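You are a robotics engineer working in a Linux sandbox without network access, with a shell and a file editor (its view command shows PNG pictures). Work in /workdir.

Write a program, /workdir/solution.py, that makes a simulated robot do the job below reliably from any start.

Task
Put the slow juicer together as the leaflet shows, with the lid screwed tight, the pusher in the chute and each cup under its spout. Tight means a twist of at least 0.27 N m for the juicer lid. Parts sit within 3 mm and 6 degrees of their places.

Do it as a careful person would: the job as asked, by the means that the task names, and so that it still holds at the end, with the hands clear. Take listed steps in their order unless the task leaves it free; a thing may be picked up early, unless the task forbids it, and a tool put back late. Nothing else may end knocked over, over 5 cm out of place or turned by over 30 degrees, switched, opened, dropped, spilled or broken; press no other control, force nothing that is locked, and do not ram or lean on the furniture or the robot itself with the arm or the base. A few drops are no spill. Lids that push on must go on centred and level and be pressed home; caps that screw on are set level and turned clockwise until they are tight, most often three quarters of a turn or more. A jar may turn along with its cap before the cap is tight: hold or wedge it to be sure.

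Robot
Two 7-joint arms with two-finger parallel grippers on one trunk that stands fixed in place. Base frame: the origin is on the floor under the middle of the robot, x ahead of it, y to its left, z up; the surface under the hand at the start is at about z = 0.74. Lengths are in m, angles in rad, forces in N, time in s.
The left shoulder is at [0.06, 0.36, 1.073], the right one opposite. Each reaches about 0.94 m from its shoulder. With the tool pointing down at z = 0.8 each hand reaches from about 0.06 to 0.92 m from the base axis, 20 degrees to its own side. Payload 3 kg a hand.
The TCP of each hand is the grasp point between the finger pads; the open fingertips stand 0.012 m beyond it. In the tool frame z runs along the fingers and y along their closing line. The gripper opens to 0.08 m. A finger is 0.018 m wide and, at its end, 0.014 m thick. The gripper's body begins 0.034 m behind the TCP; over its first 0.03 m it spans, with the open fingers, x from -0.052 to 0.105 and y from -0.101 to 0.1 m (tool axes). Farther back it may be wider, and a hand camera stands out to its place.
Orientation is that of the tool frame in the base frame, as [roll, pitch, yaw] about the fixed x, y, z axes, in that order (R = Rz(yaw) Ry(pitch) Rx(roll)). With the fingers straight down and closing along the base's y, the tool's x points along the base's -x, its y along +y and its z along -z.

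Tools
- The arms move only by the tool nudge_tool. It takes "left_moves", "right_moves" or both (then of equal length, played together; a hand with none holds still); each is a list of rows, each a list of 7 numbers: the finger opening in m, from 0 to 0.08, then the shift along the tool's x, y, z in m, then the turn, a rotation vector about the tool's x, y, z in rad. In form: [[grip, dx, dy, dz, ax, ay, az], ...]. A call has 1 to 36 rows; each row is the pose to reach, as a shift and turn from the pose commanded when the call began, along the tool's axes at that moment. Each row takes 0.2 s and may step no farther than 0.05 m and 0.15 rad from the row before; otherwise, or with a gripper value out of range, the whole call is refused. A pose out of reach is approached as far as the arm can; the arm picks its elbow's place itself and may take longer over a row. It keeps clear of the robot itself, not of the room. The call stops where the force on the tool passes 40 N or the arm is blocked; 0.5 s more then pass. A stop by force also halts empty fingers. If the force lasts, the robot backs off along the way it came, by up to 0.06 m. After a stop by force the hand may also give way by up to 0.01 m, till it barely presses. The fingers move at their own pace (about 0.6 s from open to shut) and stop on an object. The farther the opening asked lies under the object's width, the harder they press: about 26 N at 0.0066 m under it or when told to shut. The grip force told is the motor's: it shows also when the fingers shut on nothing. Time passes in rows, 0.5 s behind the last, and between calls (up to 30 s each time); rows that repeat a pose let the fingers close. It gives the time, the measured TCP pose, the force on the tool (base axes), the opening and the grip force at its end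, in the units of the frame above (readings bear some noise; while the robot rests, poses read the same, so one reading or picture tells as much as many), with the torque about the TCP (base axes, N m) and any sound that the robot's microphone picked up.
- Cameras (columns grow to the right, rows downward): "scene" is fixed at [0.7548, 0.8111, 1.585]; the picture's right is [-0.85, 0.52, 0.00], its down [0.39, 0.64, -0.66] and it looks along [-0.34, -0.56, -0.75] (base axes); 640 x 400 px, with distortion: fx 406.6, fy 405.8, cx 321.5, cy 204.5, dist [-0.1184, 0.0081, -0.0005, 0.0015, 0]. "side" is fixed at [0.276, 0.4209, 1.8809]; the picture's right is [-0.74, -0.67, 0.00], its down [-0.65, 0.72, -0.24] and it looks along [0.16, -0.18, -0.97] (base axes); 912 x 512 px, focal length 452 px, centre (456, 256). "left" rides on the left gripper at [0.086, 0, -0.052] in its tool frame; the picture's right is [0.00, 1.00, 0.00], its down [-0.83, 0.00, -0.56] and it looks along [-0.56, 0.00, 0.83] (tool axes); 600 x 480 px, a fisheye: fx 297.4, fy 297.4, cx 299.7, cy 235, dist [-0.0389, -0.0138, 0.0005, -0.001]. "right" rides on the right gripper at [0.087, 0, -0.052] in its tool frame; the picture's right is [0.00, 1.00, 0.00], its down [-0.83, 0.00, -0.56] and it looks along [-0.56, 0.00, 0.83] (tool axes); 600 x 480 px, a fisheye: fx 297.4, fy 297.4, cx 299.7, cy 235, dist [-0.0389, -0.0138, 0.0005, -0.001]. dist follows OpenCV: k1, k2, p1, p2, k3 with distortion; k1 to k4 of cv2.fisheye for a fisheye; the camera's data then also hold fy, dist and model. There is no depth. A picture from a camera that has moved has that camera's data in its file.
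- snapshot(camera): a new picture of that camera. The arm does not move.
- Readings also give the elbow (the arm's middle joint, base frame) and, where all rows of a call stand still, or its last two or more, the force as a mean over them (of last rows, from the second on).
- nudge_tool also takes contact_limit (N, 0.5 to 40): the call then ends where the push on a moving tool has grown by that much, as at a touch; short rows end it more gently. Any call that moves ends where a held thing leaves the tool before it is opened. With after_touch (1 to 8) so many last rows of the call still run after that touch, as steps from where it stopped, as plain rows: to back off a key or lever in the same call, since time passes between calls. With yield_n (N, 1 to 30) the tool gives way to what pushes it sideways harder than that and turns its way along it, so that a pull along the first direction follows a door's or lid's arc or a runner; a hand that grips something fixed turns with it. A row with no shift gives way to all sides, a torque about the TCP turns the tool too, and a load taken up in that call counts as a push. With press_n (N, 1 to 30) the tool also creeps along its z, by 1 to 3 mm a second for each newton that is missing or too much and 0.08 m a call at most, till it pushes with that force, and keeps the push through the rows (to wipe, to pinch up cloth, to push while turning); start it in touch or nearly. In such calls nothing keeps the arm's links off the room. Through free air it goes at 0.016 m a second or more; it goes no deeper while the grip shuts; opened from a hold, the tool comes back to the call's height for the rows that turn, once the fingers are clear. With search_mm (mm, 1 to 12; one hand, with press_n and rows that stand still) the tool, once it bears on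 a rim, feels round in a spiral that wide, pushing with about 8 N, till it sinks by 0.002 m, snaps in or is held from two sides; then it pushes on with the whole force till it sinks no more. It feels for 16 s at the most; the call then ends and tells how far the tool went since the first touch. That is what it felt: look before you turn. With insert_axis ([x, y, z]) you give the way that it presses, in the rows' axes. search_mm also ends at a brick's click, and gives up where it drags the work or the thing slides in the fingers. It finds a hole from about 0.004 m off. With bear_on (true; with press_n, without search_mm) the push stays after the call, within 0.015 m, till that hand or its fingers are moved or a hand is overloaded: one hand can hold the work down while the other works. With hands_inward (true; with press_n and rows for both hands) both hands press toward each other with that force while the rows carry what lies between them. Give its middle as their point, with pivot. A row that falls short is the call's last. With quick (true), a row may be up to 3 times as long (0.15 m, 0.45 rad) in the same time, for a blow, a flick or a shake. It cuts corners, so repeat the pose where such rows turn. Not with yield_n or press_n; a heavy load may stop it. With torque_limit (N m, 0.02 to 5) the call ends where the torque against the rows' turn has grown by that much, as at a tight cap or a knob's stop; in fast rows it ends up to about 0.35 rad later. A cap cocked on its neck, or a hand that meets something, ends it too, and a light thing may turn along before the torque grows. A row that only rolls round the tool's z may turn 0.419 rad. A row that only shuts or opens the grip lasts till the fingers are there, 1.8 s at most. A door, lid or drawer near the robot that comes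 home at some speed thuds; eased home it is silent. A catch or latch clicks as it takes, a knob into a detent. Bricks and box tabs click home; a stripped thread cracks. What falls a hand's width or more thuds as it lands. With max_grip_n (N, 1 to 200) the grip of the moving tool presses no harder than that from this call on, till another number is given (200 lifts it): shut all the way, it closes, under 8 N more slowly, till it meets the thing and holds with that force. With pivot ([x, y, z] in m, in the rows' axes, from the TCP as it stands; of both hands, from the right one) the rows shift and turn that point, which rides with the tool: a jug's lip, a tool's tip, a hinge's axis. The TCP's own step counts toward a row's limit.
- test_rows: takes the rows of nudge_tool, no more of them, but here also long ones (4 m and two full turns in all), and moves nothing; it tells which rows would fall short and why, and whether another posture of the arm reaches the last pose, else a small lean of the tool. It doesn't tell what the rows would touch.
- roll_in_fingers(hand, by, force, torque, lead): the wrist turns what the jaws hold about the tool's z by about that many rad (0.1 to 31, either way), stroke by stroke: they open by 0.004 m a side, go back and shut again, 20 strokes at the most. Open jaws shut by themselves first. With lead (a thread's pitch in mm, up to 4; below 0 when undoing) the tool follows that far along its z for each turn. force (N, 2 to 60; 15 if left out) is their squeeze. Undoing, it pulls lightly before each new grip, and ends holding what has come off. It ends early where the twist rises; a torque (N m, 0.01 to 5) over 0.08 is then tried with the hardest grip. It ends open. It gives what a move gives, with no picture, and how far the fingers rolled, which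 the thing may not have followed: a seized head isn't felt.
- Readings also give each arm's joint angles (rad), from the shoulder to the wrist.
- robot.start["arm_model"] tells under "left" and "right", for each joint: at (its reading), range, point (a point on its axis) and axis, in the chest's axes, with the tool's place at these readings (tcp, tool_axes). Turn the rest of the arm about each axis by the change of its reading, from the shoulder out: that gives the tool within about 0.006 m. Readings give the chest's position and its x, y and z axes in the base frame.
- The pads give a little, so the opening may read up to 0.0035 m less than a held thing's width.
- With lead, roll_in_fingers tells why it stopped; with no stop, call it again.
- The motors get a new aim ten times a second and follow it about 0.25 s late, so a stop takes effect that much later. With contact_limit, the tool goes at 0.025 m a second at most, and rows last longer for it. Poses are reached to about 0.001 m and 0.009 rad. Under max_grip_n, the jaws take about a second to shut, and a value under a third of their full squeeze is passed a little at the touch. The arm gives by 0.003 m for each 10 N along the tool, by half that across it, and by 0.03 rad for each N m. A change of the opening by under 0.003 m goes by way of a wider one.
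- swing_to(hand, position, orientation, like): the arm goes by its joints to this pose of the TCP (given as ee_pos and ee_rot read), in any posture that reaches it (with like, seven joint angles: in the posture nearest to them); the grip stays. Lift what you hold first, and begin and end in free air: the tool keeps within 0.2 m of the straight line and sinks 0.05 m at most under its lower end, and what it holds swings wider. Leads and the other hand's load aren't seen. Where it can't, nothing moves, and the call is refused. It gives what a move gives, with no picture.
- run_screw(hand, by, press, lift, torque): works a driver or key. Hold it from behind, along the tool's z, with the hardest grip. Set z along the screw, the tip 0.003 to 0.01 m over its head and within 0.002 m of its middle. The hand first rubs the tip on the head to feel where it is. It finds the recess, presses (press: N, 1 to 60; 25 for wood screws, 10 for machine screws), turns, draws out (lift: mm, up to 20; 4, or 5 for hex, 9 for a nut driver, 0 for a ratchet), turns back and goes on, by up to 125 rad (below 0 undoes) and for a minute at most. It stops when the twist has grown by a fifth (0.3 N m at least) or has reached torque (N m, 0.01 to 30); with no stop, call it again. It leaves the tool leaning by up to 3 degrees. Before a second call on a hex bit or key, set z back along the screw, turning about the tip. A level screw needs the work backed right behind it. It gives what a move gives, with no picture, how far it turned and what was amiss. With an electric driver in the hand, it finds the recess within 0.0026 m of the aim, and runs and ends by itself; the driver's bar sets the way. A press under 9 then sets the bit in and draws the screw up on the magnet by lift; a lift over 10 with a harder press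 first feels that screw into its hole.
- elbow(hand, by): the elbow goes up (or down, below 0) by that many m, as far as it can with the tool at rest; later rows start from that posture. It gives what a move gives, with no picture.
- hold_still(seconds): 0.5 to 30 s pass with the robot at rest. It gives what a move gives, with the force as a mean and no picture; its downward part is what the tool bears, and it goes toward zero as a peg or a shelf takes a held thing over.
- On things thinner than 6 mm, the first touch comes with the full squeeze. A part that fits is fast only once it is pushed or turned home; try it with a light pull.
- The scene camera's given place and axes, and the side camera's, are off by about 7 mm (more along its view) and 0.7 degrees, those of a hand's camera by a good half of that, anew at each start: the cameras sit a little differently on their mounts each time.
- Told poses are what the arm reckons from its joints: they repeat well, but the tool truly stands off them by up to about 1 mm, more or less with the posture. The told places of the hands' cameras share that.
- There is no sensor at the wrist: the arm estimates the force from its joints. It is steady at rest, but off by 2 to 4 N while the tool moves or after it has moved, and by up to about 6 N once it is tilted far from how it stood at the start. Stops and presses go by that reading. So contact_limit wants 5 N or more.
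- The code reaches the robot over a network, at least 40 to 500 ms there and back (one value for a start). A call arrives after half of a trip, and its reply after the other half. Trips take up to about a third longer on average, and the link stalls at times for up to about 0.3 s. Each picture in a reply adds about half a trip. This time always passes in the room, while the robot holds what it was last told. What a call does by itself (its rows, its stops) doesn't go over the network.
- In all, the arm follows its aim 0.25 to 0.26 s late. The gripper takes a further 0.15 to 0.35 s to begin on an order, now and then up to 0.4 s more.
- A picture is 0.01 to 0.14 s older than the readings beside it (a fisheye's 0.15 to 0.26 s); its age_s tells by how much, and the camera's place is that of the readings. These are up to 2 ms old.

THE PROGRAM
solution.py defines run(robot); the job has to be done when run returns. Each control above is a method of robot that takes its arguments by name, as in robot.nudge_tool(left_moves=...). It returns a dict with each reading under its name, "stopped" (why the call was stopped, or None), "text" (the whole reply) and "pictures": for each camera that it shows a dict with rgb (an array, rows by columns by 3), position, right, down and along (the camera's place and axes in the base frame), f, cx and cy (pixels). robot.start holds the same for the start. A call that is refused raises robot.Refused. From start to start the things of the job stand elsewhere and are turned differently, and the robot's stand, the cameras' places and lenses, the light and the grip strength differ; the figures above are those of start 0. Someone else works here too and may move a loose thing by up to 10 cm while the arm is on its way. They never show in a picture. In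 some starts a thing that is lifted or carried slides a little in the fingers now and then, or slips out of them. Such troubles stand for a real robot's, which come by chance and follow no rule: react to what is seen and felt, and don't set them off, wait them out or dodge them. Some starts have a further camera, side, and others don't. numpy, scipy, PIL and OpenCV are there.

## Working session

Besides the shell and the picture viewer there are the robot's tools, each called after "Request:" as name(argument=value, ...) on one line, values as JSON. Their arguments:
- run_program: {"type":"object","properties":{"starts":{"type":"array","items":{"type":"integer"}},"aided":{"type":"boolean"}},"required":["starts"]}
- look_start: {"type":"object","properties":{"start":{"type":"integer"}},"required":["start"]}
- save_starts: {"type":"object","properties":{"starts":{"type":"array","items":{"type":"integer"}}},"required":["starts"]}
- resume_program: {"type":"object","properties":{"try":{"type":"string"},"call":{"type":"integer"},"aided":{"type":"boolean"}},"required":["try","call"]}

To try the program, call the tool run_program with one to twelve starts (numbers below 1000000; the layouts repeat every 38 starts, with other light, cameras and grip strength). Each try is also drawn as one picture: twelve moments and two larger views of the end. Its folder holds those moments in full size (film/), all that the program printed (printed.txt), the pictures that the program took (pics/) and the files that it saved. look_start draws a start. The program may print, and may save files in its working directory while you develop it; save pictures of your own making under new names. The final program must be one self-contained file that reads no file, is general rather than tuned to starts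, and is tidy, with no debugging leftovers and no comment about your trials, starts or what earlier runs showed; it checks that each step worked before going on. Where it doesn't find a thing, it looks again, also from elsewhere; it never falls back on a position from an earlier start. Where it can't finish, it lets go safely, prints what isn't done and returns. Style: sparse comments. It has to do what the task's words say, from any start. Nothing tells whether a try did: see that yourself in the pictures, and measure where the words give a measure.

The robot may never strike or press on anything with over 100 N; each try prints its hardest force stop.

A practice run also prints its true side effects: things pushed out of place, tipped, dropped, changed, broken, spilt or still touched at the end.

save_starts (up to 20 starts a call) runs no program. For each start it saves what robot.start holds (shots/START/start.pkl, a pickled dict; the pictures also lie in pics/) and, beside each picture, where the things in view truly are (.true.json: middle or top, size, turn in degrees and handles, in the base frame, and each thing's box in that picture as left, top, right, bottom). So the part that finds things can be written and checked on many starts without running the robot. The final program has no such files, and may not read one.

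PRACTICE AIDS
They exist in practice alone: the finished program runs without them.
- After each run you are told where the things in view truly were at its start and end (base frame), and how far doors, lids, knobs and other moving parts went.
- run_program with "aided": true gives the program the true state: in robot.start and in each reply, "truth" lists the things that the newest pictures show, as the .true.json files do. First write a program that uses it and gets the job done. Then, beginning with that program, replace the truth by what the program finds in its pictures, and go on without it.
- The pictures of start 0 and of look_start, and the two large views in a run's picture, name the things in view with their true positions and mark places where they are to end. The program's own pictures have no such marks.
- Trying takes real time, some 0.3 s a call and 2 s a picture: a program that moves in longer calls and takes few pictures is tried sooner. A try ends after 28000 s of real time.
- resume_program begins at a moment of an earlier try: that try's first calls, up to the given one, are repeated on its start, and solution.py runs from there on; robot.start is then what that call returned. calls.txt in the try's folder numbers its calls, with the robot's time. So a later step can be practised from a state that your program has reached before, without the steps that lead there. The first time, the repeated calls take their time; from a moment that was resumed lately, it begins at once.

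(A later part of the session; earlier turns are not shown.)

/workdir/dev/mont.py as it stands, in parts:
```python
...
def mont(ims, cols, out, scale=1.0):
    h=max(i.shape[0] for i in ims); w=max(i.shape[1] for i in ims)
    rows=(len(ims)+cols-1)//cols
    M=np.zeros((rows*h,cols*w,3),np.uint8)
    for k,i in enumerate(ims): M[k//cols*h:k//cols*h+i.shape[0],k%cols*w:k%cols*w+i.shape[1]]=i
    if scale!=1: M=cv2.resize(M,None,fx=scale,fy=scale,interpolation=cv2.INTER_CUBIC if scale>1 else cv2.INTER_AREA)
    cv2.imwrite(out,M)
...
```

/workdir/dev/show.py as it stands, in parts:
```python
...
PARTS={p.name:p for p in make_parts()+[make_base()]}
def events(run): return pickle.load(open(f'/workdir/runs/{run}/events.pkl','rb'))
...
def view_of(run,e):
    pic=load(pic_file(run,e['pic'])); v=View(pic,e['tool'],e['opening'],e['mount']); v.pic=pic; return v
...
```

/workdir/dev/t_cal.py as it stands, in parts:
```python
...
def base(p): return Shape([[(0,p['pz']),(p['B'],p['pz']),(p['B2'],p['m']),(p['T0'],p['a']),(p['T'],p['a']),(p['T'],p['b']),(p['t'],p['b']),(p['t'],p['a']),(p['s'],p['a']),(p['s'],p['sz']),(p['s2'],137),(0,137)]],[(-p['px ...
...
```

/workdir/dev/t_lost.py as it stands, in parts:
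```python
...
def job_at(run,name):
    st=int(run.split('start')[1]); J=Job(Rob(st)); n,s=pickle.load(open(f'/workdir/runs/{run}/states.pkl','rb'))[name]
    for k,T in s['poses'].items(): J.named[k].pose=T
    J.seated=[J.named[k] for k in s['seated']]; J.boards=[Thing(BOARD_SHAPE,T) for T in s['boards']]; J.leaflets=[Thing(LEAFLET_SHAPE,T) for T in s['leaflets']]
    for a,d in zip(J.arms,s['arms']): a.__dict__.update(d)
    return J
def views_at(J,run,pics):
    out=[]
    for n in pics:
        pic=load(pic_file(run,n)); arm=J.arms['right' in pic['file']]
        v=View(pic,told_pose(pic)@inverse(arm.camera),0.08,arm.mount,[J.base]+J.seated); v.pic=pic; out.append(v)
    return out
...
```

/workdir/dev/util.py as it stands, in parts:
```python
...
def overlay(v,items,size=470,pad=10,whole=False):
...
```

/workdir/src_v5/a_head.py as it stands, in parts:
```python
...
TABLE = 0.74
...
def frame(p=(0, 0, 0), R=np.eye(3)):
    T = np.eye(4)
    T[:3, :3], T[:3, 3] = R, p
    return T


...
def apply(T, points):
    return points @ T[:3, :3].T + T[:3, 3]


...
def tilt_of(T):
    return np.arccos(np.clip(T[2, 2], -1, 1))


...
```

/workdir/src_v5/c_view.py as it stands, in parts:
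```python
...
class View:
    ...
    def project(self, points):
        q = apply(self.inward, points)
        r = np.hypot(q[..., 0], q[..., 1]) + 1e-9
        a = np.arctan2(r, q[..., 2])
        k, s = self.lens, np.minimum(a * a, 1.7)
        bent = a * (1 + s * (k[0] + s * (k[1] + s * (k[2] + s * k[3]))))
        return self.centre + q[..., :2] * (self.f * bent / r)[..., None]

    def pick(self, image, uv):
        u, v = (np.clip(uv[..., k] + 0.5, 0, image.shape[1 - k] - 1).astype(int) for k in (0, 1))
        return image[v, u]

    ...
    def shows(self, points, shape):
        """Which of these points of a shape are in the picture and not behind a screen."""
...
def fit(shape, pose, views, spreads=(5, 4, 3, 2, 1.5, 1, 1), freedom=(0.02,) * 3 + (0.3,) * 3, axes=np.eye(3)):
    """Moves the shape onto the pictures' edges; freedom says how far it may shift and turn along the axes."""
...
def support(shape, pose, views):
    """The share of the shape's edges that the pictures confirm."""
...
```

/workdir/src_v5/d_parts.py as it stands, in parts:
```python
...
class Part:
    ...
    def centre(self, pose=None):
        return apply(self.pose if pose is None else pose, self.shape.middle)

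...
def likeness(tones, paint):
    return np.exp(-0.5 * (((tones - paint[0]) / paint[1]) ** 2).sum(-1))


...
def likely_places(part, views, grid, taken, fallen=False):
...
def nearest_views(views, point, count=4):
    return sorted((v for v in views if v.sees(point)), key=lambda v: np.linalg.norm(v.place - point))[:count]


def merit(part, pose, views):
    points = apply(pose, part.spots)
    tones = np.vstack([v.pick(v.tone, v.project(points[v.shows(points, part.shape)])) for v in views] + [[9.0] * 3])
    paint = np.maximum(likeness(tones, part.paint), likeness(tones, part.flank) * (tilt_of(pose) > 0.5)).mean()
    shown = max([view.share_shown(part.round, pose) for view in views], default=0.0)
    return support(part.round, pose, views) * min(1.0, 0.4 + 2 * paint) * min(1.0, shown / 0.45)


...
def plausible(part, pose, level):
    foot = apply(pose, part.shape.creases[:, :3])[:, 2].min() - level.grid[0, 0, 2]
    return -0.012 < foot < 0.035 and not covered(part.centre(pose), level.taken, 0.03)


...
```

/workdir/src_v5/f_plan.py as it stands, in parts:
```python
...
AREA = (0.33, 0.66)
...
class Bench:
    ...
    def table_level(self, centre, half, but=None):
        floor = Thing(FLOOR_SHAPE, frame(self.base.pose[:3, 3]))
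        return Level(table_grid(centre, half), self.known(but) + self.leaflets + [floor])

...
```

Request:
run_program(starts=[89,90,91,92,93,94,95,96,97,98,99,100], aided=true)

```text
start 89: the program ran to its end; ended at 751 s after 417 calls; force stops 0; side effects: none; picture: runs/026_start89/film.png
truly, at the start (base frame, m): juice cup middle [0.351, -0.26, 0.79], turned 92.0 degrees; pulp cup middle [0.677, -0.374, 0.779], turned 170.0 degrees; juicer bowl middle [0.62, 0.291, 0.777], turned 38.0 degrees; shaft seal middle [0.329, -0.349, 0.754], turned 145.0 degrees; wiper cage middle [0.364, 0.323, 0.782], turned 114.0 degrees; sieve basket middle [0.37, 0.093, 0.778], turned -80.0 degrees; auger middle [0.414, -0.503, 0.793], turned -137.0 degrees; pusher middle [0.301, -0.523, 0.774], turned 144.0 degrees; juicer lid middle [0.523, -0.295, 0.804], turned -16.0 degrees; slow juicer base middle [0.515, -0.05, 0.808], turned -90.0 degrees; juicer lid board middle [0.482, -0.378, 0.745], turned -94.0 degrees; juicer basket board middle [0.504, 0.252, 0.745], turned -92.0 degrees
truly, at the end (base frame, m): juice cup middle [0.515, 0.041, 0.787], turned 132.0 degrees; pulp cup middle [0.515, -0.141, 0.787], turned -113.0 degrees; juicer bowl middle [0.515, -0.051, 0.871], turned -91.0 degrees; shaft seal middle [0.515, -0.051, 0.854], turned 89.0 degrees; wiper cage middle [0.515, -0.051, 0.88], turned 89.0 degrees; sieve basket middle [0.516, -0.051, 0.887], turned -83.0 degrees; auger middle [0.515, -0.05, 0.901], turned -91.0 degrees; pusher middle [0.515, -0.05, 0.985], turned -114.0 degrees; juicer lid middle [0.515, -0.051, 0.94], turned -122.0 degrees
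bowl: the bowl slipped out of the fingers

start 90: the program ran to its end; ended at 859 s after 453 calls; force stops 0; side effects: none; picture: runs/026_start90/film.png
truly, at the start (base frame, m): juice cup middle [0.47, -0.249, 0.779], turned -41.0 degrees; pulp cup middle [0.702, -0.505, 0.784], turned -26.0 degrees; juicer bowl middle [0.789, 0.245, 0.777], turned -179.0 degrees; shaft seal middle [0.65, -0.226, 0.756], turned 65.0 degrees; wiper cage middle [0.494, 0.362, 0.778], turned 129.0 degrees; sieve basket middle [0.606, 0.188, 0.789], turned 162.0 degrees; auger middle [0.843, -0.342, 0.782], turned -16.0 degrees; pusher middle [0.841, -0.479, 0.774], turned -138.0 degrees; juicer lid middle [0.718, -0.363, 0.804], turned 29.0 degrees; juicer basket board middle [0.641, 0.237, 0.745], turned -86.0 degrees; slow juicer base middle [0.665, -0.05, 0.808], turned -90.0 degrees; juicer lid board middle [0.66, -0.353, 0.745], turned -86.0 degrees; bearing block middle [0.945, 0.227, 1.419], turned -90.0 degrees
truly, at the end (base frame, m): juice cup middle [0.666, 0.043, 0.787], turned -168.0 degrees; pulp cup middle [0.665, -0.142, 0.787], turned 31.0 degrees; juicer bowl middle [0.665, -0.05, 0.871], turned -91.0 degrees; shaft seal middle [0.665, -0.051, 0.854], turned 48.0 degrees; wiper cage middle [0.665, -0.05, 0.88], turned 88.0 degrees; sieve basket middle [0.666, -0.05, 0.887], turned 14.0 degrees; auger middle [0.665, -0.05, 0.901], turned -31.0 degrees; pusher middle [0.666, -0.05, 0.985], turned -4.0 degrees; juicer lid middle [0.665, -0.05, 0.94], turned -76.0 degrees
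sieve: the sieve slipped out of the fingers
pusher: the pusher slipped out of the fingers

start 91: the program ran to its end; ended at 718 s after 395 calls; force stops 0; side effects: none; picture: runs/026_start91/film.png
truly, at the start (base frame, m): juice cup middle [0.741, 0.09, 0.779], turned -25.0 degrees; pulp cup middle [0.497, -0.361, 0.779], turned -83.0 degrees; juicer bowl middle [0.694, 0.52, 0.777], turned -56.0 degrees; shaft seal middle [0.853, -0.159, 0.745], turned -75.0 degrees; wiper cage middle [0.533, 0.505, 0.782], turned -69.0 degrees; sieve basket middle [0.499, 0.367, 0.789], turned -42.0 degrees; auger middle [0.664, -0.302, 0.793], turned 5.0 degrees; pusher middle [0.465, -0.258, 0.785], turned 145.0 degrees; juicer lid middle [0.457, 0.077, 0.793], turned -168.0 degrees; juicer lid board middle [0.572, -0.18, 0.745], turned -87.0 degrees; slow juicer base middle [0.615, 0.1, 0.808], turned -90.0 degrees; juicer basket board middle [0.612, 0.407, 0.745], turned -85.0 degrees
truly, at the end (base frame, m): juice cup middle [0.615, 0.192, 0.787], turned 64.0 degrees; pulp cup middle [0.615, 0.008, 0.787], turned -34.0 degrees; juicer bowl middle [0.615, 0.099, 0.871], turned -91.0 degrees; shaft seal middle [0.615, 0.099, 0.854], turned -40.0 degrees; wiper cage middle [0.615, 0.099, 0.88], turned -91.0 degrees; sieve basket middle [0.614, 0.099, 0.887], turned -75.0 degrees; auger middle [0.615, 0.1, 0.901], turned -28.0 degrees; pusher middle [0.616, 0.1, 0.985], turned -180.0 degrees; juicer lid middle [0.615, 0.099, 0.94], turned 113.0 degrees
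pulp cup: the pulp cup has moved

start 92: the program ran to its end; ended at 928 s after 512 calls; force stops 0; side effects: none; picture: runs/026_start92/film.png
truly, at the start (base frame, m): juice cup middle [0.314, -0.282, 0.79], turned -152.0 degrees; pulp cup middle [0.322, -0.089, 0.779], turned 32.0 degrees; juicer bowl middle [0.54, 0.387, 0.777], turned -179.0 degrees; shaft seal middle [0.426, -0.427, 0.753], turned -134.0 degrees; wiper cage middle [0.309, 0.257, 0.782], turned 27.0 degrees; sieve basket middle [0.315, 0.04, 0.778], turned 44.0 degrees; auger middle [0.328, -0.476, 0.782], turned 87.0 degrees; pusher middle [0.545, -0.373, 0.785], turned 15.0 degrees; juicer lid middle [0.528, -0.222, 0.804], turned -176.0 degrees; slow juicer base middle [0.465, 0.0, 0.808], turned -90.0 degrees; bearing block middle [0.745, 0.277, 1.419], turned -90.0 degrees; slow juicer leaflet middle [0.734, 0.037, 0.873], turned -89.0 degrees; bearing block middle [0.787, 0.277, 1.419], turned -90.0 degrees; juicer lid board middle [0.409, -0.289, 0.745], turned -93.0 degrees; juicer basket board middle [0.404, 0.318, 0.745], turned -89.0 degrees
truly, at the end (base frame, m): juice cup middle [0.466, 0.092, 0.787], turned -127.0 degrees; pulp cup middle [0.466, -0.092, 0.787], turned 60.0 degrees; juicer bowl middle [0.465, -0.001, 0.871], turned -91.0 degrees; shaft seal middle [0.465, -0.001, 0.854], turned -86.0 degrees; wiper cage middle [0.466, -0.001, 0.88], turned -2.0 degrees; sieve basket middle [0.466, -0.002, 0.887], turned 86.0 degrees; auger middle [0.465, 0.0, 0.901], turned -90.0 degrees; pusher middle [0.465, 0.0, 0.985], turned 61.0 degrees; juicer lid middle [0.465, -0.001, 0.94], turned 88.0 degrees

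start 93: the program ran to its end; ended at 573 s after 325 calls; force stops 0; side effects: none; picture: runs/026_start93/film.png
truly, at the start (base frame, m): juice cup middle [0.486, -0.52, 0.779], turned 18.0 degrees; pulp cup middle [0.57, -0.4, 0.79], turned 123.0 degrees; juicer bowl middle [0.596, 0.214, 0.777], turned 156.0 degrees; shaft seal middle [0.589, -0.594, 0.745], turned -89.0 degrees; wiper cage middle [0.496, 0.373, 0.782], turned 77.0 degrees; sieve basket middle [0.416, -0.063, 0.778], turned 179.0 degrees; auger middle [0.693, -0.161, 0.782], turned -167.0 degrees; pusher middle [0.372, -0.427, 0.774], turned 123.0 degrees; juicer lid middle [0.46, -0.26, 0.804], turned -83.0 degrees; juicer lid board middle [0.553, -0.331, 0.745], turned -89.0 degrees; slow juicer base middle [0.565, -0.05, 0.808], turned -90.0 degrees; mash pan middle [0.905, 0.323, 1.433], turned -90.0 degrees; juicer basket board middle [0.568, 0.27, 0.745], turned -95.0 degrees; hopper board middle [0.975, 0.245, 1.447], turned -90.0 degrees
truly, at the end (base frame, m): juice cup middle [0.565, 0.043, 0.787], turned 57.0 degrees; pulp cup middle [0.565, -0.142, 0.787], turned 144.0 degrees; juicer bowl middle [0.565, -0.049, 0.871], turned -91.0 degrees; shaft seal middle [0.565, -0.05, 0.854], turned 51.0 degrees; wiper cage middle [0.565, -0.049, 0.88], turned -1.0 degrees; sieve basket middle [0.566, -0.049, 0.887], turned -139.0 degrees; auger middle [0.565, -0.05, 0.901], turned 149.0 degrees; pusher middle [0.565, -0.049, 0.985], turned 164.0 degrees; juicer lid middle [0.565, -0.049, 0.94], turned 167.0 degrees

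start 94: the program ran to its end; ended at 604 s after 347 calls; force stops 0; side effects: none; picture: runs/026_start94/film.png
truly, at the start (base frame, m): juice cup middle [0.585, -0.292, 0.79], turned 134.0 degrees; pulp cup middle [0.424, -0.518, 0.779], turned -164.0 degrees; juicer bowl middle [0.661, 0.289, 0.777], turned 80.0 degrees; shaft seal middle [0.606, -0.549, 0.745], turned 143.0 degrees; wiper cage middle [0.457, 0.33, 0.782], turned -159.0 degrees; sieve basket middle [0.462, 0.205, 0.789], turned -8.0 degrees; auger middle [0.695, -0.153, 0.782], turned -26.0 degrees; pusher middle [0.441, -0.402, 0.785], turned -57.0 degrees; juicer lid middle [0.722, -0.373, 0.8], turned -118.0 degrees; juicer lid board middle [0.54, -0.342, 0.745], turned -90.0 degrees; juicer basket board middle [0.555, 0.246, 0.745], turned -83.0 degrees; slow juicer base middle [0.565, -0.05, 0.808], turned -90.0 degrees; bearing block middle [0.845, 0.227, 1.419], turned -90.0 degrees
truly, at the end (base frame, m): juice cup middle [0.565, 0.043, 0.787], turned -179.0 degrees; pulp cup middle [0.565, -0.142, 0.787], turned -116.0 degrees; juicer bowl middle [0.565, -0.05, 0.871], turned -91.0 degrees; shaft seal middle [0.565, -0.05, 0.854], turned 140.0 degrees; wiper cage middle [0.566, -0.05, 0.88], turned 179.0 degrees; sieve basket middle [0.566, -0.05, 0.887], turned -31.0 degrees; auger middle [0.565, -0.05, 0.901], turned -91.0 degrees; pusher middle [0.566, -0.05, 0.985], turned -23.0 degrees; juicer lid middle [0.565, -0.05, 0.94], turned 135.0 degrees
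juice cup: the juice cup has moved

start 95: the program ran to its end; ended at 768 s after 355 calls; force stops 0; side effects: none; picture: runs/026_start95/film.png
truly, at the start (base frame, m): juice cup middle [0.339, -0.239, 0.779], turned -58.0 degrees; pulp cup middle [0.644, -0.472, 0.779], turned -48.0 degrees; juicer bowl middle [0.505, 0.17, 0.777], turned 37.0 degrees; shaft seal middle [0.345, -0.581, 0.745], turned 94.0 degrees; wiper cage middle [0.3, 0.165, 0.782], turned -78.0 degrees; sieve basket middle [0.3, -0.088, 0.778], turned 96.0 degrees; auger middle [0.42, -0.535, 0.793], turned -17.0 degrees; pusher middle [0.275, -0.47, 0.774], turned -2.0 degrees; juicer lid middle [0.583, -0.587, 0.799], turned -101.0 degrees; juicer lid board middle [0.459, -0.428, 0.745], turned -98.0 degrees; slow juicer base middle [0.465, -0.1, 0.808], turned -90.0 degrees; juicer basket board middle [0.407, 0.207, 0.745], turned -89.0 degrees
truly, at the end (base frame, m): juice cup middle [0.465, -0.008, 0.787], turned -62.0 degrees; pulp cup middle [0.465, -0.195, 0.787], turned 23.0 degrees; juicer bowl middle [0.465, -0.099, 0.871], turned -91.0 degrees; shaft seal middle [0.465, -0.099, 0.854], turned 93.0 degrees; wiper cage middle [0.465, -0.099, 0.88], turned -91.0 degrees; sieve basket middle [0.466, -0.099, 0.887], turned 156.0 degrees; auger middle [0.465, -0.1, 0.901], turned 29.0 degrees; pusher middle [0.465, -0.1, 0.985], turned 75.0 degrees; juicer lid middle [0.465, -0.099, 0.94], turned -179.0 degrees

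start 96: the program ran to its end; ended at 675 s after 346 calls; force stops 0; side effects: none; picture: runs/026_start96/film.png
truly, at the start (base frame, m): juice cup middle [0.356, 0.071, 0.779], turned -7.0 degrees; pulp cup middle [0.333, -0.334, 0.779], turned -29.0 degrees; juicer bowl middle [0.576, 0.225, 0.777], turned 155.0 degrees; shaft seal middle [0.313, -0.184, 0.745], turned 113.0 degrees; wiper cage middle [0.402, 0.369, 0.782], turned -119.0 degrees; sieve basket middle [0.372, 0.219, 0.789], turned 157.0 degrees; auger middle [0.427, -0.38, 0.793], turned 58.0 degrees; pusher middle [0.413, -0.18, 0.785], turned 180.0 degrees; juicer lid middle [0.615, -0.259, 0.804], turned -175.0 degrees; bearing block middle [0.795, 0.277, 1.419], turned -90.0 degrees; bearing block middle [0.837, 0.277, 1.419], turned -90.0 degrees; juicer lid board middle [0.515, -0.289, 0.745], turned -93.0 degrees; mash pan middle [0.855, 0.373, 1.433], turned -90.0 degrees; bearing block middle [0.879, 0.277, 1.419], turned -90.0 degrees; slow juicer base middle [0.515, 0.0, 0.808], turned -90.0 degrees; juicer basket board middle [0.488, 0.297, 0.745], turned -96.0 degrees
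truly, at the end (base frame, m): juice cup middle [0.515, 0.092, 0.787], turned -46.0 degrees; pulp cup middle [0.515, -0.094, 0.787], turned -134.0 degrees; juicer bowl middle [0.515, 0.0, 0.871], turned -91.0 degrees; shaft seal middle [0.515, 0.001, 0.854], turned 41.0 degrees; wiper cage middle [0.515, 0.001, 0.88], turned 178.0 degrees; sieve basket middle [0.515, 0.001, 0.887], turned 159.0 degrees; auger middle [0.515, 0.0, 0.901], turned 90.0 degrees; pusher middle [0.515, 0.0, 0.985], turned -160.0 degrees; juicer lid middle [0.515, 0.0, 0.94], turned 98.0 degrees

start 97: the program ran to its end; ended at 815 s after 484 calls; force stops 0; side effects: none; picture: runs/026_start97/film.png
truly, at the start (base frame, m): juice cup middle [0.336, -0.046, 0.779], turned -2.0 degrees; pulp cup middle [0.327, -0.346, 0.79], turned 122.0 degrees; juicer bowl middle [0.587, 0.216, 0.777], turned 80.0 degrees; shaft seal middle [0.765, -0.475, 0.745], turned -164.0 degrees; wiper cage middle [0.42, 0.359, 0.782], turned 71.0 degrees; sieve basket middle [0.331, 0.056, 0.778], turned -19.0 degrees; auger middle [0.36, -0.171, 0.782], turned -80.0 degrees; pusher middle [0.359, -0.437, 0.785], turned 121.0 degrees; juicer lid middle [0.504, -0.44, 0.804], turned -157.0 degrees; juicer basket board middle [0.495, 0.263, 0.745], turned -90.0 degrees; slow juicer base middle [0.515, -0.05, 0.808], turned -90.0 degrees; bearing block middle [0.795, 0.227, 1.419], turned -90.0 degrees; juicer lid board middle [0.469, -0.337, 0.745], turned -90.0 degrees; bearing block middle [0.837, 0.227, 1.419], turned -90.0 degrees; slow juicer leaflet middle [0.826, -0.051, 0.873], turned -93.0 degrees; bearing block middle [0.879, 0.227, 1.419], turned -90.0 degrees
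truly, at the end (base frame, m): juice cup middle [0.515, 0.042, 0.787], turned -39.0 degrees; pulp cup middle [0.515, -0.145, 0.787], turned 53.0 degrees; juicer bowl middle [0.515, -0.05, 0.871], turned -90.0 degrees; shaft seal middle [0.515, -0.05, 0.854], turned 3.0 degrees; wiper cage middle [0.516, -0.05, 0.88], turned 3.0 degrees; sieve basket middle [0.515, -0.05, 0.887], turned -11.0 degrees; auger middle [0.36, -0.171, 0.782], turned -80.0 degrees; pusher middle [0.359, -0.437, 0.785], turned 121.0 degrees; juicer lid middle [0.504, -0.44, 0.804], turned -157.0 degrees
seal: the seal slipped out of the fingers
auger: the auger was not found
auger: the auger was not found
Stopped: the auger could not be put in its place. Not done: auger, lid, pusher

start 98: the program ran to its end; ended at 939 s after 374 calls; force stops 14, the hardest at 61 N; side effects: juicer juice cup is still touched; picture: runs/026_start98/film.png
truly, at the start (base frame, m): juice cup middle [0.335, -0.248, 0.784], turned 148.0 degrees; pulp cup middle [0.297, -0.419, 0.784], turned 96.0 degrees; juicer bowl middle [0.619, 0.28, 0.777], turned -163.0 degrees; shaft seal middle [0.38, -0.348, 0.756], turned 140.0 degrees; wiper cage middle [0.435, 0.357, 0.778], turned -79.0 degrees; sieve basket middle [0.367, -0.068, 0.778], turned 166.0 degrees; auger middle [0.614, -0.494, 0.793], turned -111.0 degrees; pusher middle [0.483, -0.58, 0.762], turned -178.0 degrees; juicer lid middle [0.577, -0.325, 0.804], turned 35.0 degrees; slow juicer base middle [0.515, -0.1, 0.808], turned -90.0 degrees; juicer basket board middle [0.489, 0.201, 0.745], turned -84.0 degrees; juicer lid board middle [0.475, -0.394, 0.745], turned -83.0 degrees
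truly, at the end (base frame, m): juice cup middle [0.312, 0.379, 1.276], turned -168.0 degrees; pulp cup middle [0.515, -0.192, 0.787], turned -74.0 degrees; juicer bowl middle [0.515, -0.1, 0.871], turned -89.0 degrees; shaft seal middle [0.52, -0.074, 0.854], turned 154.0 degrees; wiper cage middle [0.516, -0.1, 0.88], turned -93.0 degrees; sieve basket middle [0.371, -0.074, 0.778], turned 176.0 degrees; auger middle [0.614, -0.494, 0.793], turned -111.0 degrees; pusher middle [0.483, -0.58, 0.762], turned -178.0 degrees; juicer lid middle [0.577, -0.325, 0.804], turned 35.0 degrees
ow the measured one
juice cup: the left arm was held up: stopped in row 6 (left hand): the force on the tool passed its limit at 40 N (the readings are from after the stop); the commanded pose is now the measured one
juice cup: the left arm was held up: stopped in row 6 (left hand): the force on the tool passed its limit at 40 N (the readings are from after the stop); the commanded pose is now the measured one
juice cup: the left arm was held up: stopped in row 5 (left hand): the force on the tool passed its limit at 40 N (the readings are from after the stop); the commanded pose is now the measured one
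juice cup: the left arm was held up: stopped in row 6 (left hand): the force on the tool passed its limit at 40 N (the readings are from after the stop); the commanded pose is now the measured one
juice cup: the left arm was held up: stopped in row 6 (left hand): the force on the tool passed its limit at 40 N (the readings are from after the stop); the commanded pose is now the measured one
juice cup: the left arm was held up: stopped in row 6 (left hand): the force on the tool passed its limit at 40 N (the readings are from after the stop); the commanded pose is now the measured one
juice cup: the left arm was held up: stopped in row 6 (left hand): the force on the tool passed its limit at 40 N (the readings are from after the stop); the commanded pose is now the measured one
juice cup: the left arm was held up: stopped in row 6 (left hand): the force on the tool passed its limit at 40 N (the readings are from after the stop); the commanded pose is now the measured one
juice cup: the left arm was held up: stopped in row 6 (left hand): the force on the tool passed its limit at 40 N (the readings are from after the stop); the commanded pose is now the measured one
juice cup: the left arm was held up: stopped in row 6 (left hand): the force on the tool passed its limit at 40 N (the readings are from after the stop); the commanded pose is now the measured one
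juice cup: the left arm was held up: stopped in row 6 (left hand): the force on the tool passed its limit at 40 N (the readings are from after the stop); the commanded pose is now the measured one
Stopped: the juice cup could not be put in its place. Not done: juice cup, sieve, auger, lid, pusher
While clearing the hands: the left arm was held up: stopped in row 6 (left hand): the force on the tool passed its limit at 40 N (the readings are from after the stop); the commanded pose is now the measured one

start 99: the program ran to its end; ended at 664 s after 384 calls; force stops 0; side effects: none; picture: runs/026_start99/film.png
truly, at the start (base frame, m): juice cup middle [0.432, -0.475, 0.779], turned 115.0 degrees; pulp cup middle [0.285, -0.127, 0.779], turned -144.0 degrees; juicer bowl middle [0.526, 0.237, 0.777], turned 16.0 degrees; shaft seal middle [0.266, -0.261, 0.745], turned -136.0 degrees; wiper cage middle [0.422, 0.423, 0.782], turned 38.0 degrees; sieve basket middle [0.286, 0.085, 0.778], turned 92.0 degrees; auger middle [0.703, -0.37, 0.768], turned 84.0 degrees; pusher middle [0.509, -0.373, 0.785], turned 151.0 degrees; juicer lid middle [0.542, -0.241, 0.804], turned 102.0 degrees; bearing block middle [0.745, 0.277, 1.419], turned -90.0 degrees; juicer lid board middle [0.466, -0.287, 0.745], turned -89.0 degrees; thumb nut middle [0.755, -0.397, 1.419], turned -90.0 degrees; thumb nut middle [0.755, -0.337, 1.419], turned -90.0 degrees; bearing block middle [0.787, 0.277, 1.419], turned -90.0 degrees; slow juicer base middle [0.465, 0.0, 0.808], turned -90.0 degrees; juicer basket board middle [0.439, 0.295, 0.745], turned -96.0 degrees
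truly, at the end (base frame, m): juice cup middle [0.465, 0.094, 0.787], turned 157.0 degrees; pulp cup middle [0.464, -0.091, 0.787], turned 93.0 degrees; juicer bowl middle [0.465, -0.001, 0.871], turned -91.0 degrees; shaft seal middle [0.465, 0.0, 0.854], turned -44.0 degrees; wiper cage middle [0.466, -0.001, 0.88], turned 0.0 degrees; sieve basket middle [0.467, -0.001, 0.887], turned 53.0 degrees; auger middle [0.465, 0.0, 0.901], turned -29.0 degrees; pusher middle [0.465, -0.001, 0.985], turned -154.0 degrees; juicer lid middle [0.465, -0.001, 0.94], turned 11.0 degrees

start 100: the program ran to its end; ended at 675 s after 378 calls; force stops 0; side effects: none; picture: runs/026_start100/film.png
truly, at the start (base frame, m): juice cup middle [0.4, -0.151, 0.779], turned -33.0 degrees; pulp cup middle [0.412, -0.525, 0.779], turned 172.0 degrees; juicer bowl middle [0.628, 0.332, 0.777], turned 78.0 degrees; shaft seal middle [0.386, -0.404, 0.756], turned 46.0 degrees; wiper cage middle [0.451, 0.431, 0.779], turned -91.0 degrees; sieve basket middle [0.419, 0.013, 0.778], turned -76.0 degrees; auger middle [0.611, -0.553, 0.768], turned 64.0 degrees; pusher middle [0.501, -0.353, 0.785], turned -109.0 degrees; juicer lid middle [0.634, -0.333, 0.804], turned 162.0 degrees; juicer lid board middle [0.528, -0.338, 0.745], turned -91.0 degrees; slow juicer base middle [0.565, -0.05, 0.808], turned -90.0 degrees; juicer basket board middle [0.524, 0.275, 0.745], turned -96.0 degrees
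truly, at the end (base frame, m): juice cup middle [0.565, 0.042, 0.787], turned -24.0 degrees; pulp cup middle [0.565, -0.141, 0.787], turned -116.0 degrees; juicer bowl middle [0.565, -0.051, 0.871], turned -91.0 degrees; shaft seal middle [0.566, -0.05, 0.854], turned 116.0 degrees; wiper cage middle [0.565, -0.051, 0.88], turned 176.0 degrees; sieve basket middle [0.565, -0.05, 0.887], turned -126.0 degrees; auger middle [0.565, -0.05, 0.901], turned 146.0 degrees; pusher middle [0.565, -0.051, 0.985], turned -77.0 degrees; juicer lid middle [0.565, -0.051, 0.94], turned 63.0 degrees
```

```bash
cd /workdir && head -18 runs/026_start97/log.txt | cut -c1-170; awk '/===== auger/{p=1} p' runs/026_start97/log.txt | cut -c1-190 | head -30; echo; echo ---- 98; awk '/===== seal/{p=1} p' runs/026_start98/log.txt | grep -v target | cut -c1-200 | head -90
```

```text
  5     6  base p[513.8 -49.2   0. ] t0.0 y0 | err[-1.  1.  0.] true t0 y-90.0
 61    82  base p[516.8 -49.9   0. ] t0.0 y0 | err[2. 0. 0.] true t0 y-90.0
 61    82  juice cup p[337.2 -45.2  -0.1] t0.0 y2 | err[ 1.  1. -0.] true t0 y-2.0
 61    82  pulp cup p[ 328.5 -346.3   10.9] t0.0 y39 | err[ 2. -0. -0.] true t0 y122.0
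 61    82  bowl p[588.3 216.7  11.2] t0.0 y80 | err[1. 1. 0.] true t0 y80.0
 61    82  seal p[ 766.8 -475.5   -0.2] t0.0 y-4 | err[ 2. -0. -0.] true t0 y-164.0
 61    82  cage p[420.5 360.   11. ] t0.0 y71 | err[0. 1. 0.] true t0 y71.0
 61    82  sieve p[332.   56.6  -0.3] t0.0 y4 | err[ 1.  1. -0.] true t0 y-19.0
 61    82  auger None
 61    82  lid p[ 505.6 -440.2   10.7] t0.0 y8 | err[ 2. -0. -0.] true t0 y-157.0
 61    82  pusher p[ 360.5 -436.4   10.7] t0.0 y15 | err[ 2.  1. -0.] true t0 y121.0
 61    82  sheet p[496.6 264.6  -0.1] t0.0 y0
 61    82  sheet p[731.8 -44.9   0. ] t53.9 y-3
 61    82  mount [0.4 1.3 4.4] [2.3 0.5 3.9]
 61    82  mount [-1.8  0.   2.6] [-0.8 -0.9  1.8]
 61    82  ===== juice cup
 71   127    refresh juice cup True p[337.6 -45.7   0.1] t0.0 y1 | err[2. 0. 0.] true t0 y-2.0
 71   127    seen juice cup p[337.6 -45.7   0.1] t0.0 y1 | err[2. 0. 0.] true t0 y-2.0 merit [0.67, 0.54]
274   466  ===== auger
373   621    TROUBLE in inspect the auger was not found sup 0.14
477   794    TROUBLE in inspect the auger was not found sup 0.03
484   815  END real 1272 cpu 128

---- 98
187   378  ===== seal
200   402    refresh seal True p[ 381.6 -348.3   11. ] t0.0 y3 | err[ 2. -0.  0.] true t0 y140.0
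200   402    seen seal p[ 381.6 -348.3   11. ] t0.0 y3 | err[ 2. -0.  0.] true t0 y140.0 merit [0.81, 0.76]
200   402    plan ('7.5', 'left', 'p[ 382. -348.   25.] lean0 y-123', 'seat', 'p[ 516. -100.  123.] lean0 y-90')
211   430    took seal p[ 382.5 -347.8   11. ] t0.0 y3 pre 0.79 w 30.8 q [ 1.    1.2   0.24  0.98 -0.27  0.99 -0.9 ]
215   437    gauge p[ 518.2 -101.1  167.9] t0.0 y36 | err[ 1. -0. -0.] true t0 y172.0 slid [-2.  -0.1 -0.9] [ 1.  3. -0.] s0 0.83 max 0.83 k0 w 30.8
217   440    gauge p[ 516.8 -100.5  141.5] t0.0 y36 | err[ 2. -0. -0.] true t1 y172.0 slid [-2.3 -0.1 -0.7] [-1.  3. -0.] s0 0.82 max 0.82 k0 w 30.8
218   443    .  {'contact_limit': 8} z127.5 F [-3.0, 0.1, 0.8] T [-0.08, -0.39, 0.13] w 0.0308 
219   443    gaugeN p[ 517.  -100.5  114.4] t0.0 y36 | err[ 2. -0. -1.] true t1 y172.0 slid [-2.1 -0.2 -0.9] [-3.  5.  0.] s0 0.70 max 0.70 k0 w 30.8
219   443    pressed True proud 4.8
222   448    sits True p[ 517.3 -100.1  108.9] t0.1 y36 | err[ 1. -0. -0.] true t0 y172.0 off seat [ 0.6  0.3 -0.5] s0 0.76 max 0.76 k0
222   448  ===== cage
230   462    refresh cage True p[436.7 351.8   6.3] t8.9 y11 | err[ 1. -0. -1.] true t9 y-79.0
230   462    seen cage p[436.7 351.8   6.3] t8.9 y11 | err[ 1. -0. -1.] true t9 y-79.0 merit [0.72, 0.73]
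230   462    plan ('0.1', 'left', 'p[474. 382.  67.] lean9 y-61', 'seat', 'p[558. -87. 173.] lean0 y-72')
237   476    took cage p[436.6 351.6   6.4] t9.0 y11 pre 0.73 w 3.5 q [-0.1   0.22  0.06  2.64  0.5   0.3  -1.58]
241   486    gauge p[ 519.2 -102.3  187.4] t0.4 y3 | err[ 1. -1. -1.] true t0 y-87.0 slid [0.4 0.3 0.4] [ -3.  -7. -48.] s0 0.63 max 0.63 k0 w 3.5
243   489    gauge p[ 517.2 -100.2  162.3] t0.0 y0 | err[ 1. -1. -1.] true t0 y-90.0 slid [0.5 0.3 0.3] [ -5.  -8. -47.] s0 0.61 max 0.61 k0 w 3.5
244   494    .  {'contact_limit': 8} z172.6 F [-2.9, 0.0, 3.0] T [0.0, -0.28, 0.0] w 0.0035 
245   494    gaugeN p[ 516.3 -100.6  108.1] t0.0 y0 | err[ 1. -0. -1.] true t0 y-90.0 slid [0.3 0.2 0.5] [ -6.  -7. -46.] s0 0.50 max 0.50 k0 w 3.5
245   494    pressed True proud -1.3
248   498    sits True p[ 516.5 -100.5  108.5] t0.1 y0 | err[ 2. -0. -0.] true t0 y-90.0 off seat [-0.2 -0.  -0.9] s0 0.62 max 0.62 k0
248   498  ===== sieve
262   526    refresh sieve True p[367.8 -68.7  -0. ] t0.0 y-3 | err[ 1. -1. -0.] true t0 y166.0
262   526    seen sieve p[367.8 -68.7  -0. ] t0.0 y-3 | err[ 1. -1. -0.] true t0 y166.0 merit [0.6, 0.72]
262   526    plan ('0.1', 'left', 'p[343. -98.  77.] lean0 y-39', 'seat', 'p[ 478. -100.  186.] lean0 y-90')
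275   554    took sieve p[368.3 -68.2   0.1] t0.1 y-3 pre 0.77 w 3.5 q [ 1.    0.42  0.02  2.25 -0.02  0.48  0.34]
277   560    .  {} z189.3 F [-2.3, 0.0, 2.0] T [-0.03, -0.24, -0.15] w 0.0 stopped in row 7 (left hand): the held thing left the tool
277   560    TROUBLE in carry the sieve slipped out of the fingers sup 0.77
293   590    refresh sieve True p[371.6 -74.4  -0.2] t0.0 y-3 | err[ 1. -0. -0.] true t0 y176.0
293   590    seen sieve p[371.6 -74.4  -0.1] t0.0 y-0 | err[ 1. -0. -0.] true t0 y176.0 merit [0.74, 0.62]
293   590  ===== juice cup
299   601    refresh juice cup True p[515.7  -8.3   3.5] t1.1 y-88 | err[ 1. -1. -4.] true t0 y122.0
299   601    seen juice cup p[515.7  -8.3   3.5] t1.1 y-88 | err[ 1. -1. -4.] true t0 y122.0 merit [0.56, 0.56]
299   601    plan ('6.1', 'left', 'p[516. -10.  76.] lean30 y-88', 'seat', 'p[516.  -8.  81.] lean31 y-72')
310   631    took juice cup p[517.9 -13.1   3.6] t1.1 y-88 pre 0.50 w 54.3 q [ 0.52  0.51  0.18  2.14  1.14  0.34 -1.94]
314   639    gauge p[514.8  29.1  31. ] t3.0 y-71 | err[ 2.  0. -0.] true t2 y137.0 slid [ 3.4 -0.4 -8.9] [  1. -48. -19.] s0 0.32 max 0.42 k8 w 54.3
314   639    plan None
314   639    TROUBLE in carry the juice cup lies badly in the fingers sup 0.18
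315   654    plan None
317   668    .  {} z181.4 F [-2.5, 1.1, 5.0] T [-0.09, -0.21, 0.03] w 0.054 stopped in row 5 (left hand): the force on the tool passed its limit at 40 N (the readings are from after the 
318   670    TROUBLE in recover the left arm was held up: stopped in row 5 (left hand): the force on the tool passed its limit at 40 N (the readings are from after the stop); the commanded pose is now
319   672    plan None
321   687    .  {} z160.6 F [-2.6, 0.5, 5.8] T [0.06, -0.35, 0.05] w 0.0537 stopped in row 6 (left hand): the force on the tool passed its limit at 61 N (the readings are from after the 
322   689    TROUBLE in recover the left arm was held up: stopped in row 6 (left hand): the force on the tool passed its limit at 61 N (the readings are from after the stop); the commanded pose is now
323   690    plan None
325   706    .  {} z160.4 F [-4.6, 1.1, 4.5] T [0.16, -0.32, 0.17] w 0.0537 stopped in row 6 (left hand): the force on the tool passed its limit at 40 N (the readings are from after the 
326   708    TROUBLE in recover the left arm was held up: stopped in row 6 (left hand): the force on the tool passed its limit at 40 N (the readings are from after the stop); the commanded pose is now
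327   709    plan None
329   724    .  {} z159.3 F [-4.6, 1.2, 4.5] T [0.23, -0.27, 0.09] w 0.0535 stopped in row 6 (left hand): the force on the tool passed its limit at 40 N (the readings are from after the 
330   726    TROUBLE in recover the left arm was held up: stopped in row 6 (left hand): the force on the tool passed its limit at 40 N (the readings are from after the stop); the commanded pose is now
331   728    plan None
333   745    .  {} z170.9 F [-2.1, 0.9, 3.0] T [-0.02, -0.22, 0.16] w 0.0535 stopped in row 5 (left hand): the force on the tool passed its limit at 40 N (the readings are from after the 
334   747    TROUBLE in recover the left arm was held up: stopped in row 5 (left hand): the force on the tool passed its limit at 40 N (the readings are from after the stop); the commanded pose is now
335   749    plan None
337   766    .  {} z161.6 F [-2.7, 0.9, 5.1] T [0.23, -0.23, 0.21] w 0.0502 stopped in row 6 (left hand): the force on the tool passed its limit at 40 N (the readings are from after the 
338   768    TROUBLE in recover the left arm was held up: stopped in row 6 (left hand): the force on the tool passed its limit at 40 N (the readings are from after the stop); the commanded pose is now
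339   770    plan None
341   786    .  {} z162.2 F [-4.5, 0.5, 4.4] T [-0.05, -0.36, 0.24] w 0.0502 stopped in row 6 (left hand): the force on the tool passed its limit at 40 N (the readings are from after the 
342   788    TROUBLE in recover the left arm was held up: stopped in row 6 (left hand): the force on the tool passed its limit at 40 N (the readings are from after the stop); the commanded pose is now
343   789    plan None
345   805    .  {} z160.9 F [-5.1, 0.7, 4.8] T [-0.02, -0.45, 0.32] w 0.0502 stopped in row 6 (left hand): the force on the tool passed its limit at 40 N (the readings are from after the 
346   807    TROUBLE in recover the left arm was held up: stopped in row 6 (left hand): the force on the tool passed its limit at 40 N (the readings are from after the stop); the commanded pose is now
347   809    plan None
349   825    .  {} z160.1 F [-2.9, 3.5, 4.0] T [-0.12, -0.32, -0.03] w 0.0502 stopped in row 6 (left hand): the force on the tool passed its limit at 40 N (the readings are from after the 
350   827    TROUBLE in recover the left arm was held up: stopped in row 6 (left hand): the force on the tool passed its limit at 40 N (the readings are from after the stop); the commanded pose is now
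351   829    plan None
353   846    .  {} z159.6 F [-3.1, 0.8, 2.5] T [0.06, -0.07, 0.1] w 0.0502 stopped in row 6 (left hand): the force on the tool passed its limit at 40 N (the readings are from after the 
354   848    TROUBLE in recover the left arm was held up: stopped in row 6 (left hand): the force on the tool passed its limit at 40 N (the readings are from after the stop); the commanded pose is now
355   849    plan None
357   864    .  {} z160.4 F [-5.3, 2.5, 4.6] T [-0.01, -0.43, 0.1] w 0.0502 stopped in row 6 (left hand): the force on the tool passed its limit at 40 N (the readings are from after the 
358   866    TROUBLE in recover the left arm was held up: stopped in row 6 (left hand): the force on the tool passed its limit at 40 N (the readings are from after the stop); the commanded pose is now
359   868    plan None
361   884    .  {} z160.2 F [-4.4, 0.0, 6.3] T [0.26, -0.36, 0.33] w 0.0502 stopped in row 6 (left hand): the force on the tool passed its limit at 40 N (the readings are from after the 
362   886    TROUBLE in recover the left arm was held up: stopped in row 6 (left hand): the force on the tool passed its limit at 40 N (the readings are from after the stop); the commanded pose is now
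363   888    plan None
365   905    .  {} z160.0 F [-3.1, -1.9, 3.2] T [0.16, -0.57, 0.27] w 0.0502 stopped in row 6 (left hand): the force on the tool passed its limit at 40 N (the readings are from after the 
366   907    TROUBLE in recover the left arm was held up: stopped in row 6 (left hand): the force on the tool passed its limit at 40 N (the readings are from after the stop); the commanded pose is now
367   909  plan None
369   927  .  {} z160.1 F [-4.7, 0.3, 6.9] T [0.23, -0.39, 0.12] w 0.0502 stopped in row 6 (left hand): the force on the tool passed its limit at 40 N (the readings are from after the 
370   929  TROUBLE in recover the left arm was held up: stopped in row 6 (left hand): the force on the tool passed its limit at 40 N (the readings are from after the stop); the commanded pose is now t
374   939  END real 1697 cpu 263
```

```bash
cd /workdir/dev && cat t_lost.py | head -40; cat pics.py; grep -n snapshot ../runs/026_start97/calls.txt | head -16 | tr '\n' ';' | cut -c1-700
```

```text
"""t_lost.py RUN PART x y pic pic ... : refresh offline"""
from show import *
exec(src('e','f','g'))
class Rob:
    Refused=KeyError
    def __init__(s,st): s.start=pickle.load(open(f'/workdir/shots/{st%38%20}/start.pkl','rb'))
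def job_at(run,name):
    st=int(run.split('start')[1]); J=Job(Rob(st)); n,s=pickle.load(open(f'/workdir/runs/{run}/states.pkl','rb'))[name]
    for k,T in s['poses'].items(): J.named[k].pose=T
    J.seated=[J.named[k] for k in s['seated']]; J.boards=[Thing(BOARD_SHAPE,T) for T in s['boards']]; J.leaflets=[Thing(LEAFLET_SHAPE,T) for T in s['leaflets']]
    for a,d in zip(J.arms,s['arms']): a.__dict__.update(d)
    return J
def views_at(J,run,pics):
    out=[]
    for n in pics:
        pic=load(pic_file(run,n)); arm=J.arms['right' in pic['file']]
        v=View(pic,told_pose(pic)@inverse(arm.camera),0.08,arm.mount,[J.base]+J.seated); v.pic=pic; out.append(v)
    return out
if __name__=='__main__':
    run,name=sys.argv[1:3]; J=job_at(run,name); p=J.named[name]; p.pose=frame([float(sys.argv[3])/1000,float(sys.argv[4])/1000,TABLE]); p.fell=True
    vs=views_at(J,run,map(int,sys.argv[5:])); t0=time.time(); r=J.refresh(p,vs)
    print(r,vec(p.pose),np.degrees(tilt_of(p.pose)),merit(p,p.pose,vs),time.time()-t0)
    mont([overlay(v,[(p.shape,p.pose)],size=400,pad=40) for v in vs],2,'/workdir/v/a.png')
"""pics.py RUN call call ... -> v/a.png"""
from show import *
ims=[]
for a in sys.argv[1:]:
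    if 'start' in a: run=a; continue
    im=cv2.imread(pic_file(run,int(a)))[::-1,::-1].copy(); cv2.putText(im,f'{run} {a}',(3,14),0,0.5,(255,255,0),1); ims.append(im)
mont(ims,min(len(ims),3 if len(ims)>4 else 2),'/workdir/v/a.png')
5:5 6.6 s snapshot;10:10 13.9 s snapshot;13:13 17.1 s snapshot;18:18 23.3 s snapshot;22:22 28.0 s snapshot;25:25 31.6 s snapshot;28:28 35.2 s snapshot;31:31 38.8 s snapshot;39:39 56.1 s snapshot;42:42 59.4 s snapshot;48:48 66.8 s snapshot;52:52 71.5 s snapshot;55:55 75.1 s snapshot;58:58 78.7 s snapshot;61:61 82.3 s snapshot;68:68 123.0 s snapshot;
```

```bash
cd /workdir/dev && cat > t_97.py <<'EOF'
from t_lost import *
run='026_start97'; J=job_at(run,'juice cup'); p=J.named['auger']
vs=views_at(J,run,[10,13,18,22,25,28,31,39,42,48,52,55,58,61])
T=frame([0.3615,-0.171,TABLE]); lev=J.table_level(J.base.pose[:2,3]+[0.04,0],AREA)
print('likely',[np.round(x[:2],3) for x in likely_places(p,vs,*lev)])
print('fallen',[np.round(x[:2],3) for x in likely_places(p,vs,*lev,fallen=True)])
near=nearest_views(vs,p.centre(T)); F=fit(p.round,T,near)
print(vec(F),merit(p,F,near),support(p.round,F,near),plausible(p,F,lev))
for v in near:
    pts=apply(F,p.spots); print(np.round(v.pick(v.tone,v.project(pts[v.shows(pts,p.shape)])).mean(0),2), round(support(p.round,F,[v]),2), round(v.noise,3))
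mont([overlay(v,[(p.shape,F)],size=300,pad=60) for v in near],4,'/workdir/v/a.png')
EOF
python3 t_97.py
```

```text
likely [array([ 0.319, -0.657]), array([ 0.342, -0.497]), array([ 0.807, -0.612]), array([ 0.542, -0.587]), array([ 0.384, -0.162])]
fallen [array([ 0.317, -0.662]), array([ 0.342, -0.5  ]), array([ 0.384, -0.165]), array([ 0.547, -0.595]), array([ 0.817, -0.62 ]), array([ 0.447, -0.535]), array([ 0.602, -0.607])]
[ 360.4 -171.9  737.3  -24.1    4.    36.3] 0.37568184066100513 0.5173860863500649 True
[-0.69  0.31  0.47] 0.57 0.025
[-0.66  0.3   0.46] 0.52 0.027
[-0.88  0.37  0.41] 0.53 0.026
[-0.88  0.4   0.55] 0.39 0.027
```

View /workdir/v/a.png

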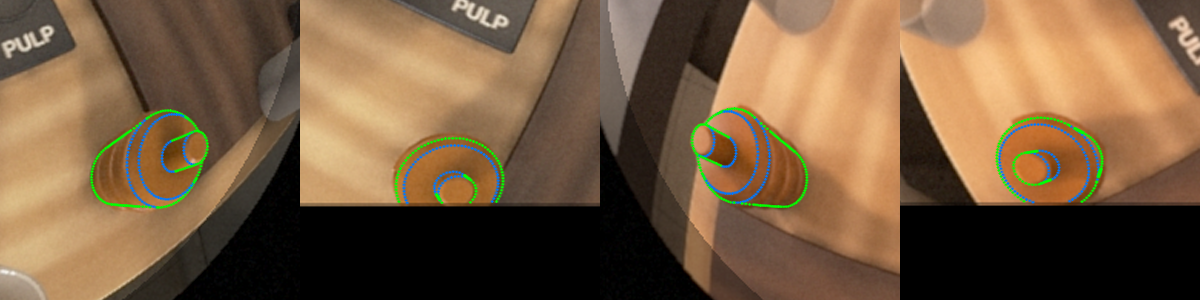

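```bash
cd /workdir/dev && cat > t_tones.py <<'EOF'
from show import *
import os
from multiprocessing import Pool
def one(run):
    out=[]
    try: ev=events(run)
    except Exception: return out
    seen=Counter()
    for e in ev:
        if e['kind']!='inspect' or seen[e['name']]>=2 or tilt_of(e['pose'])>0.5: continue
        seen[e['name']]+=1
        try: v=view_of(run,e)
        except Exception: continue
        p=PARTS[e['name']]; pts=apply(e['pose'],p.spots); t=v.pick(v.tone,v.project(pts[v.shows(pts,p.shape)]))
        rgb=np.float32(v.pic['rgb']); tone=np.log(cv2.GaussianBlur(rgb,(0,0),0.7)+12)@np.float32([[1/3,1/3,1/3],[1,-1,0],[0,1,-1]]).T
        if len(t): out.append((run,e['side'],e['name'],t,(tone-v.tone)[200,300]))
    return out
if __name__=='__main__':
    runs=[os.path.basename(d) for d in sorted(glob.glob('/workdir/runs/0*')) if int(os.path.basename(d)[:3]) in (18,19,21,22,23,25,26)]
    with Pool(2) as P: R=sum(P.map(one,runs),[])
    pickle.dump(R,open('tones.pkl','wb'))
    for n,p in PARTS.items():
        rows=[r for r in R if r[2]==n]
        if not rows: continue
        M=np.array([r[3].mean(0) for r in rows]); L=np.array([likeness(r[3],p.paint).mean() for r in rows])
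        print(n,len(rows),'model',p.paint,'\n   lo',np.round(np.percentile(M,1,0),2),'med',np.round(np.median(M,0),2),'hi',np.round(np.percentile(M,99,0),2),'like',np.round(np.percentile(L,[0,2,10,50]),2))
    W=np.array([r[4] for r in R]); print('wood',np.round(np.percentile(W,[0,2,50,98,100],0),2))
EOF
python3 t_tones.py
```

```text
juice cup 138 model [(-0.3, -0.13, -0.2), (0.4, 0.12, 0.14)] 
   lo [-0.35 -0.23 -0.36] med [-0.05 -0.11 -0.22] hi [ 0.27  0.01 -0.05] like [0.16 0.22 0.35 0.57]
pulp cup 136 model [(-1.5, -0.13, -0.22), (0.5, 0.14, 0.16)] 
   lo [-1.91 -0.23 -0.36] med [-1.57 -0.19 -0.31] hi [-1.05 -0.06 -0.09] like [0.36 0.43 0.56 0.68]
bowl 130 model [(-0.3, -0.13, -0.2), (0.4, 0.12, 0.14)] 
   lo [-0.32 -0.14 -0.28] med [-0.16 -0.08 -0.25] hi [ 0.01 -0.01 -0.21] like [0.3  0.49 0.59 0.73]
seal 128 model [(-0.4, 0.37, 0.42), (0.4, 0.12, 0.16)] 
   lo [-0.51  0.18  0.32] med [-0.25  0.39  0.47] hi [-0.06  0.46  0.6 ] like [0.14 0.27 0.47 0.75]
cage 124 model [(-0.5, -0.15, -0.25), (0.7, 0.12, 0.14)] 
   lo [-0.14 -0.18 -0.31] med [-0.01 -0.13 -0.29] hi [ 0.16 -0.07 -0.25] like [0.49 0.6  0.63 0.72]
sieve 124 model [(-1.5, -0.13, -0.22), (0.5, 0.14, 0.16)] 
   lo [-2.15 -0.19 -0.38] med [-1.37 -0.07 -0.2 ] hi [-0.99  0.05 -0.06] like [0.22 0.24 0.35 0.66]
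auger 118 model [(-0.63, 0.23, 0.25), (0.35, 0.1, 0.14)] 
   lo [-0.87  0.09  0.  ] med [-0.54  0.21  0.18] hi [-0.29  0.35  0.44] like [0.11 0.15 0.24 0.53]
lid 118 model [(-0.3, -0.13, -0.2), (0.4, 0.12, 0.14)] 
   lo [-0.24 -0.22 -0.34] med [-0.06 -0.17 -0.3 ] hi [ 0.23 -0.05 -0.1 ] like [0.24 0.3  0.35 0.54]
pusher 117 model [(-1.3, -0.14, -0.25), (0.4, 0.1, 0.12)] 
   lo [-1.48 -0.2  -0.33] med [-1.1  -0.15 -0.29] hi [-0.89 -0.04 -0.23] like [0.18 0.31 0.36 0.56]
wood [[4.55 0.09 0.18]
 [4.75 0.13 0.23]
 [5.09 0.21 0.33]
 [5.32 0.29 0.4 ]
 [5.4  0.36 0.45]]
```

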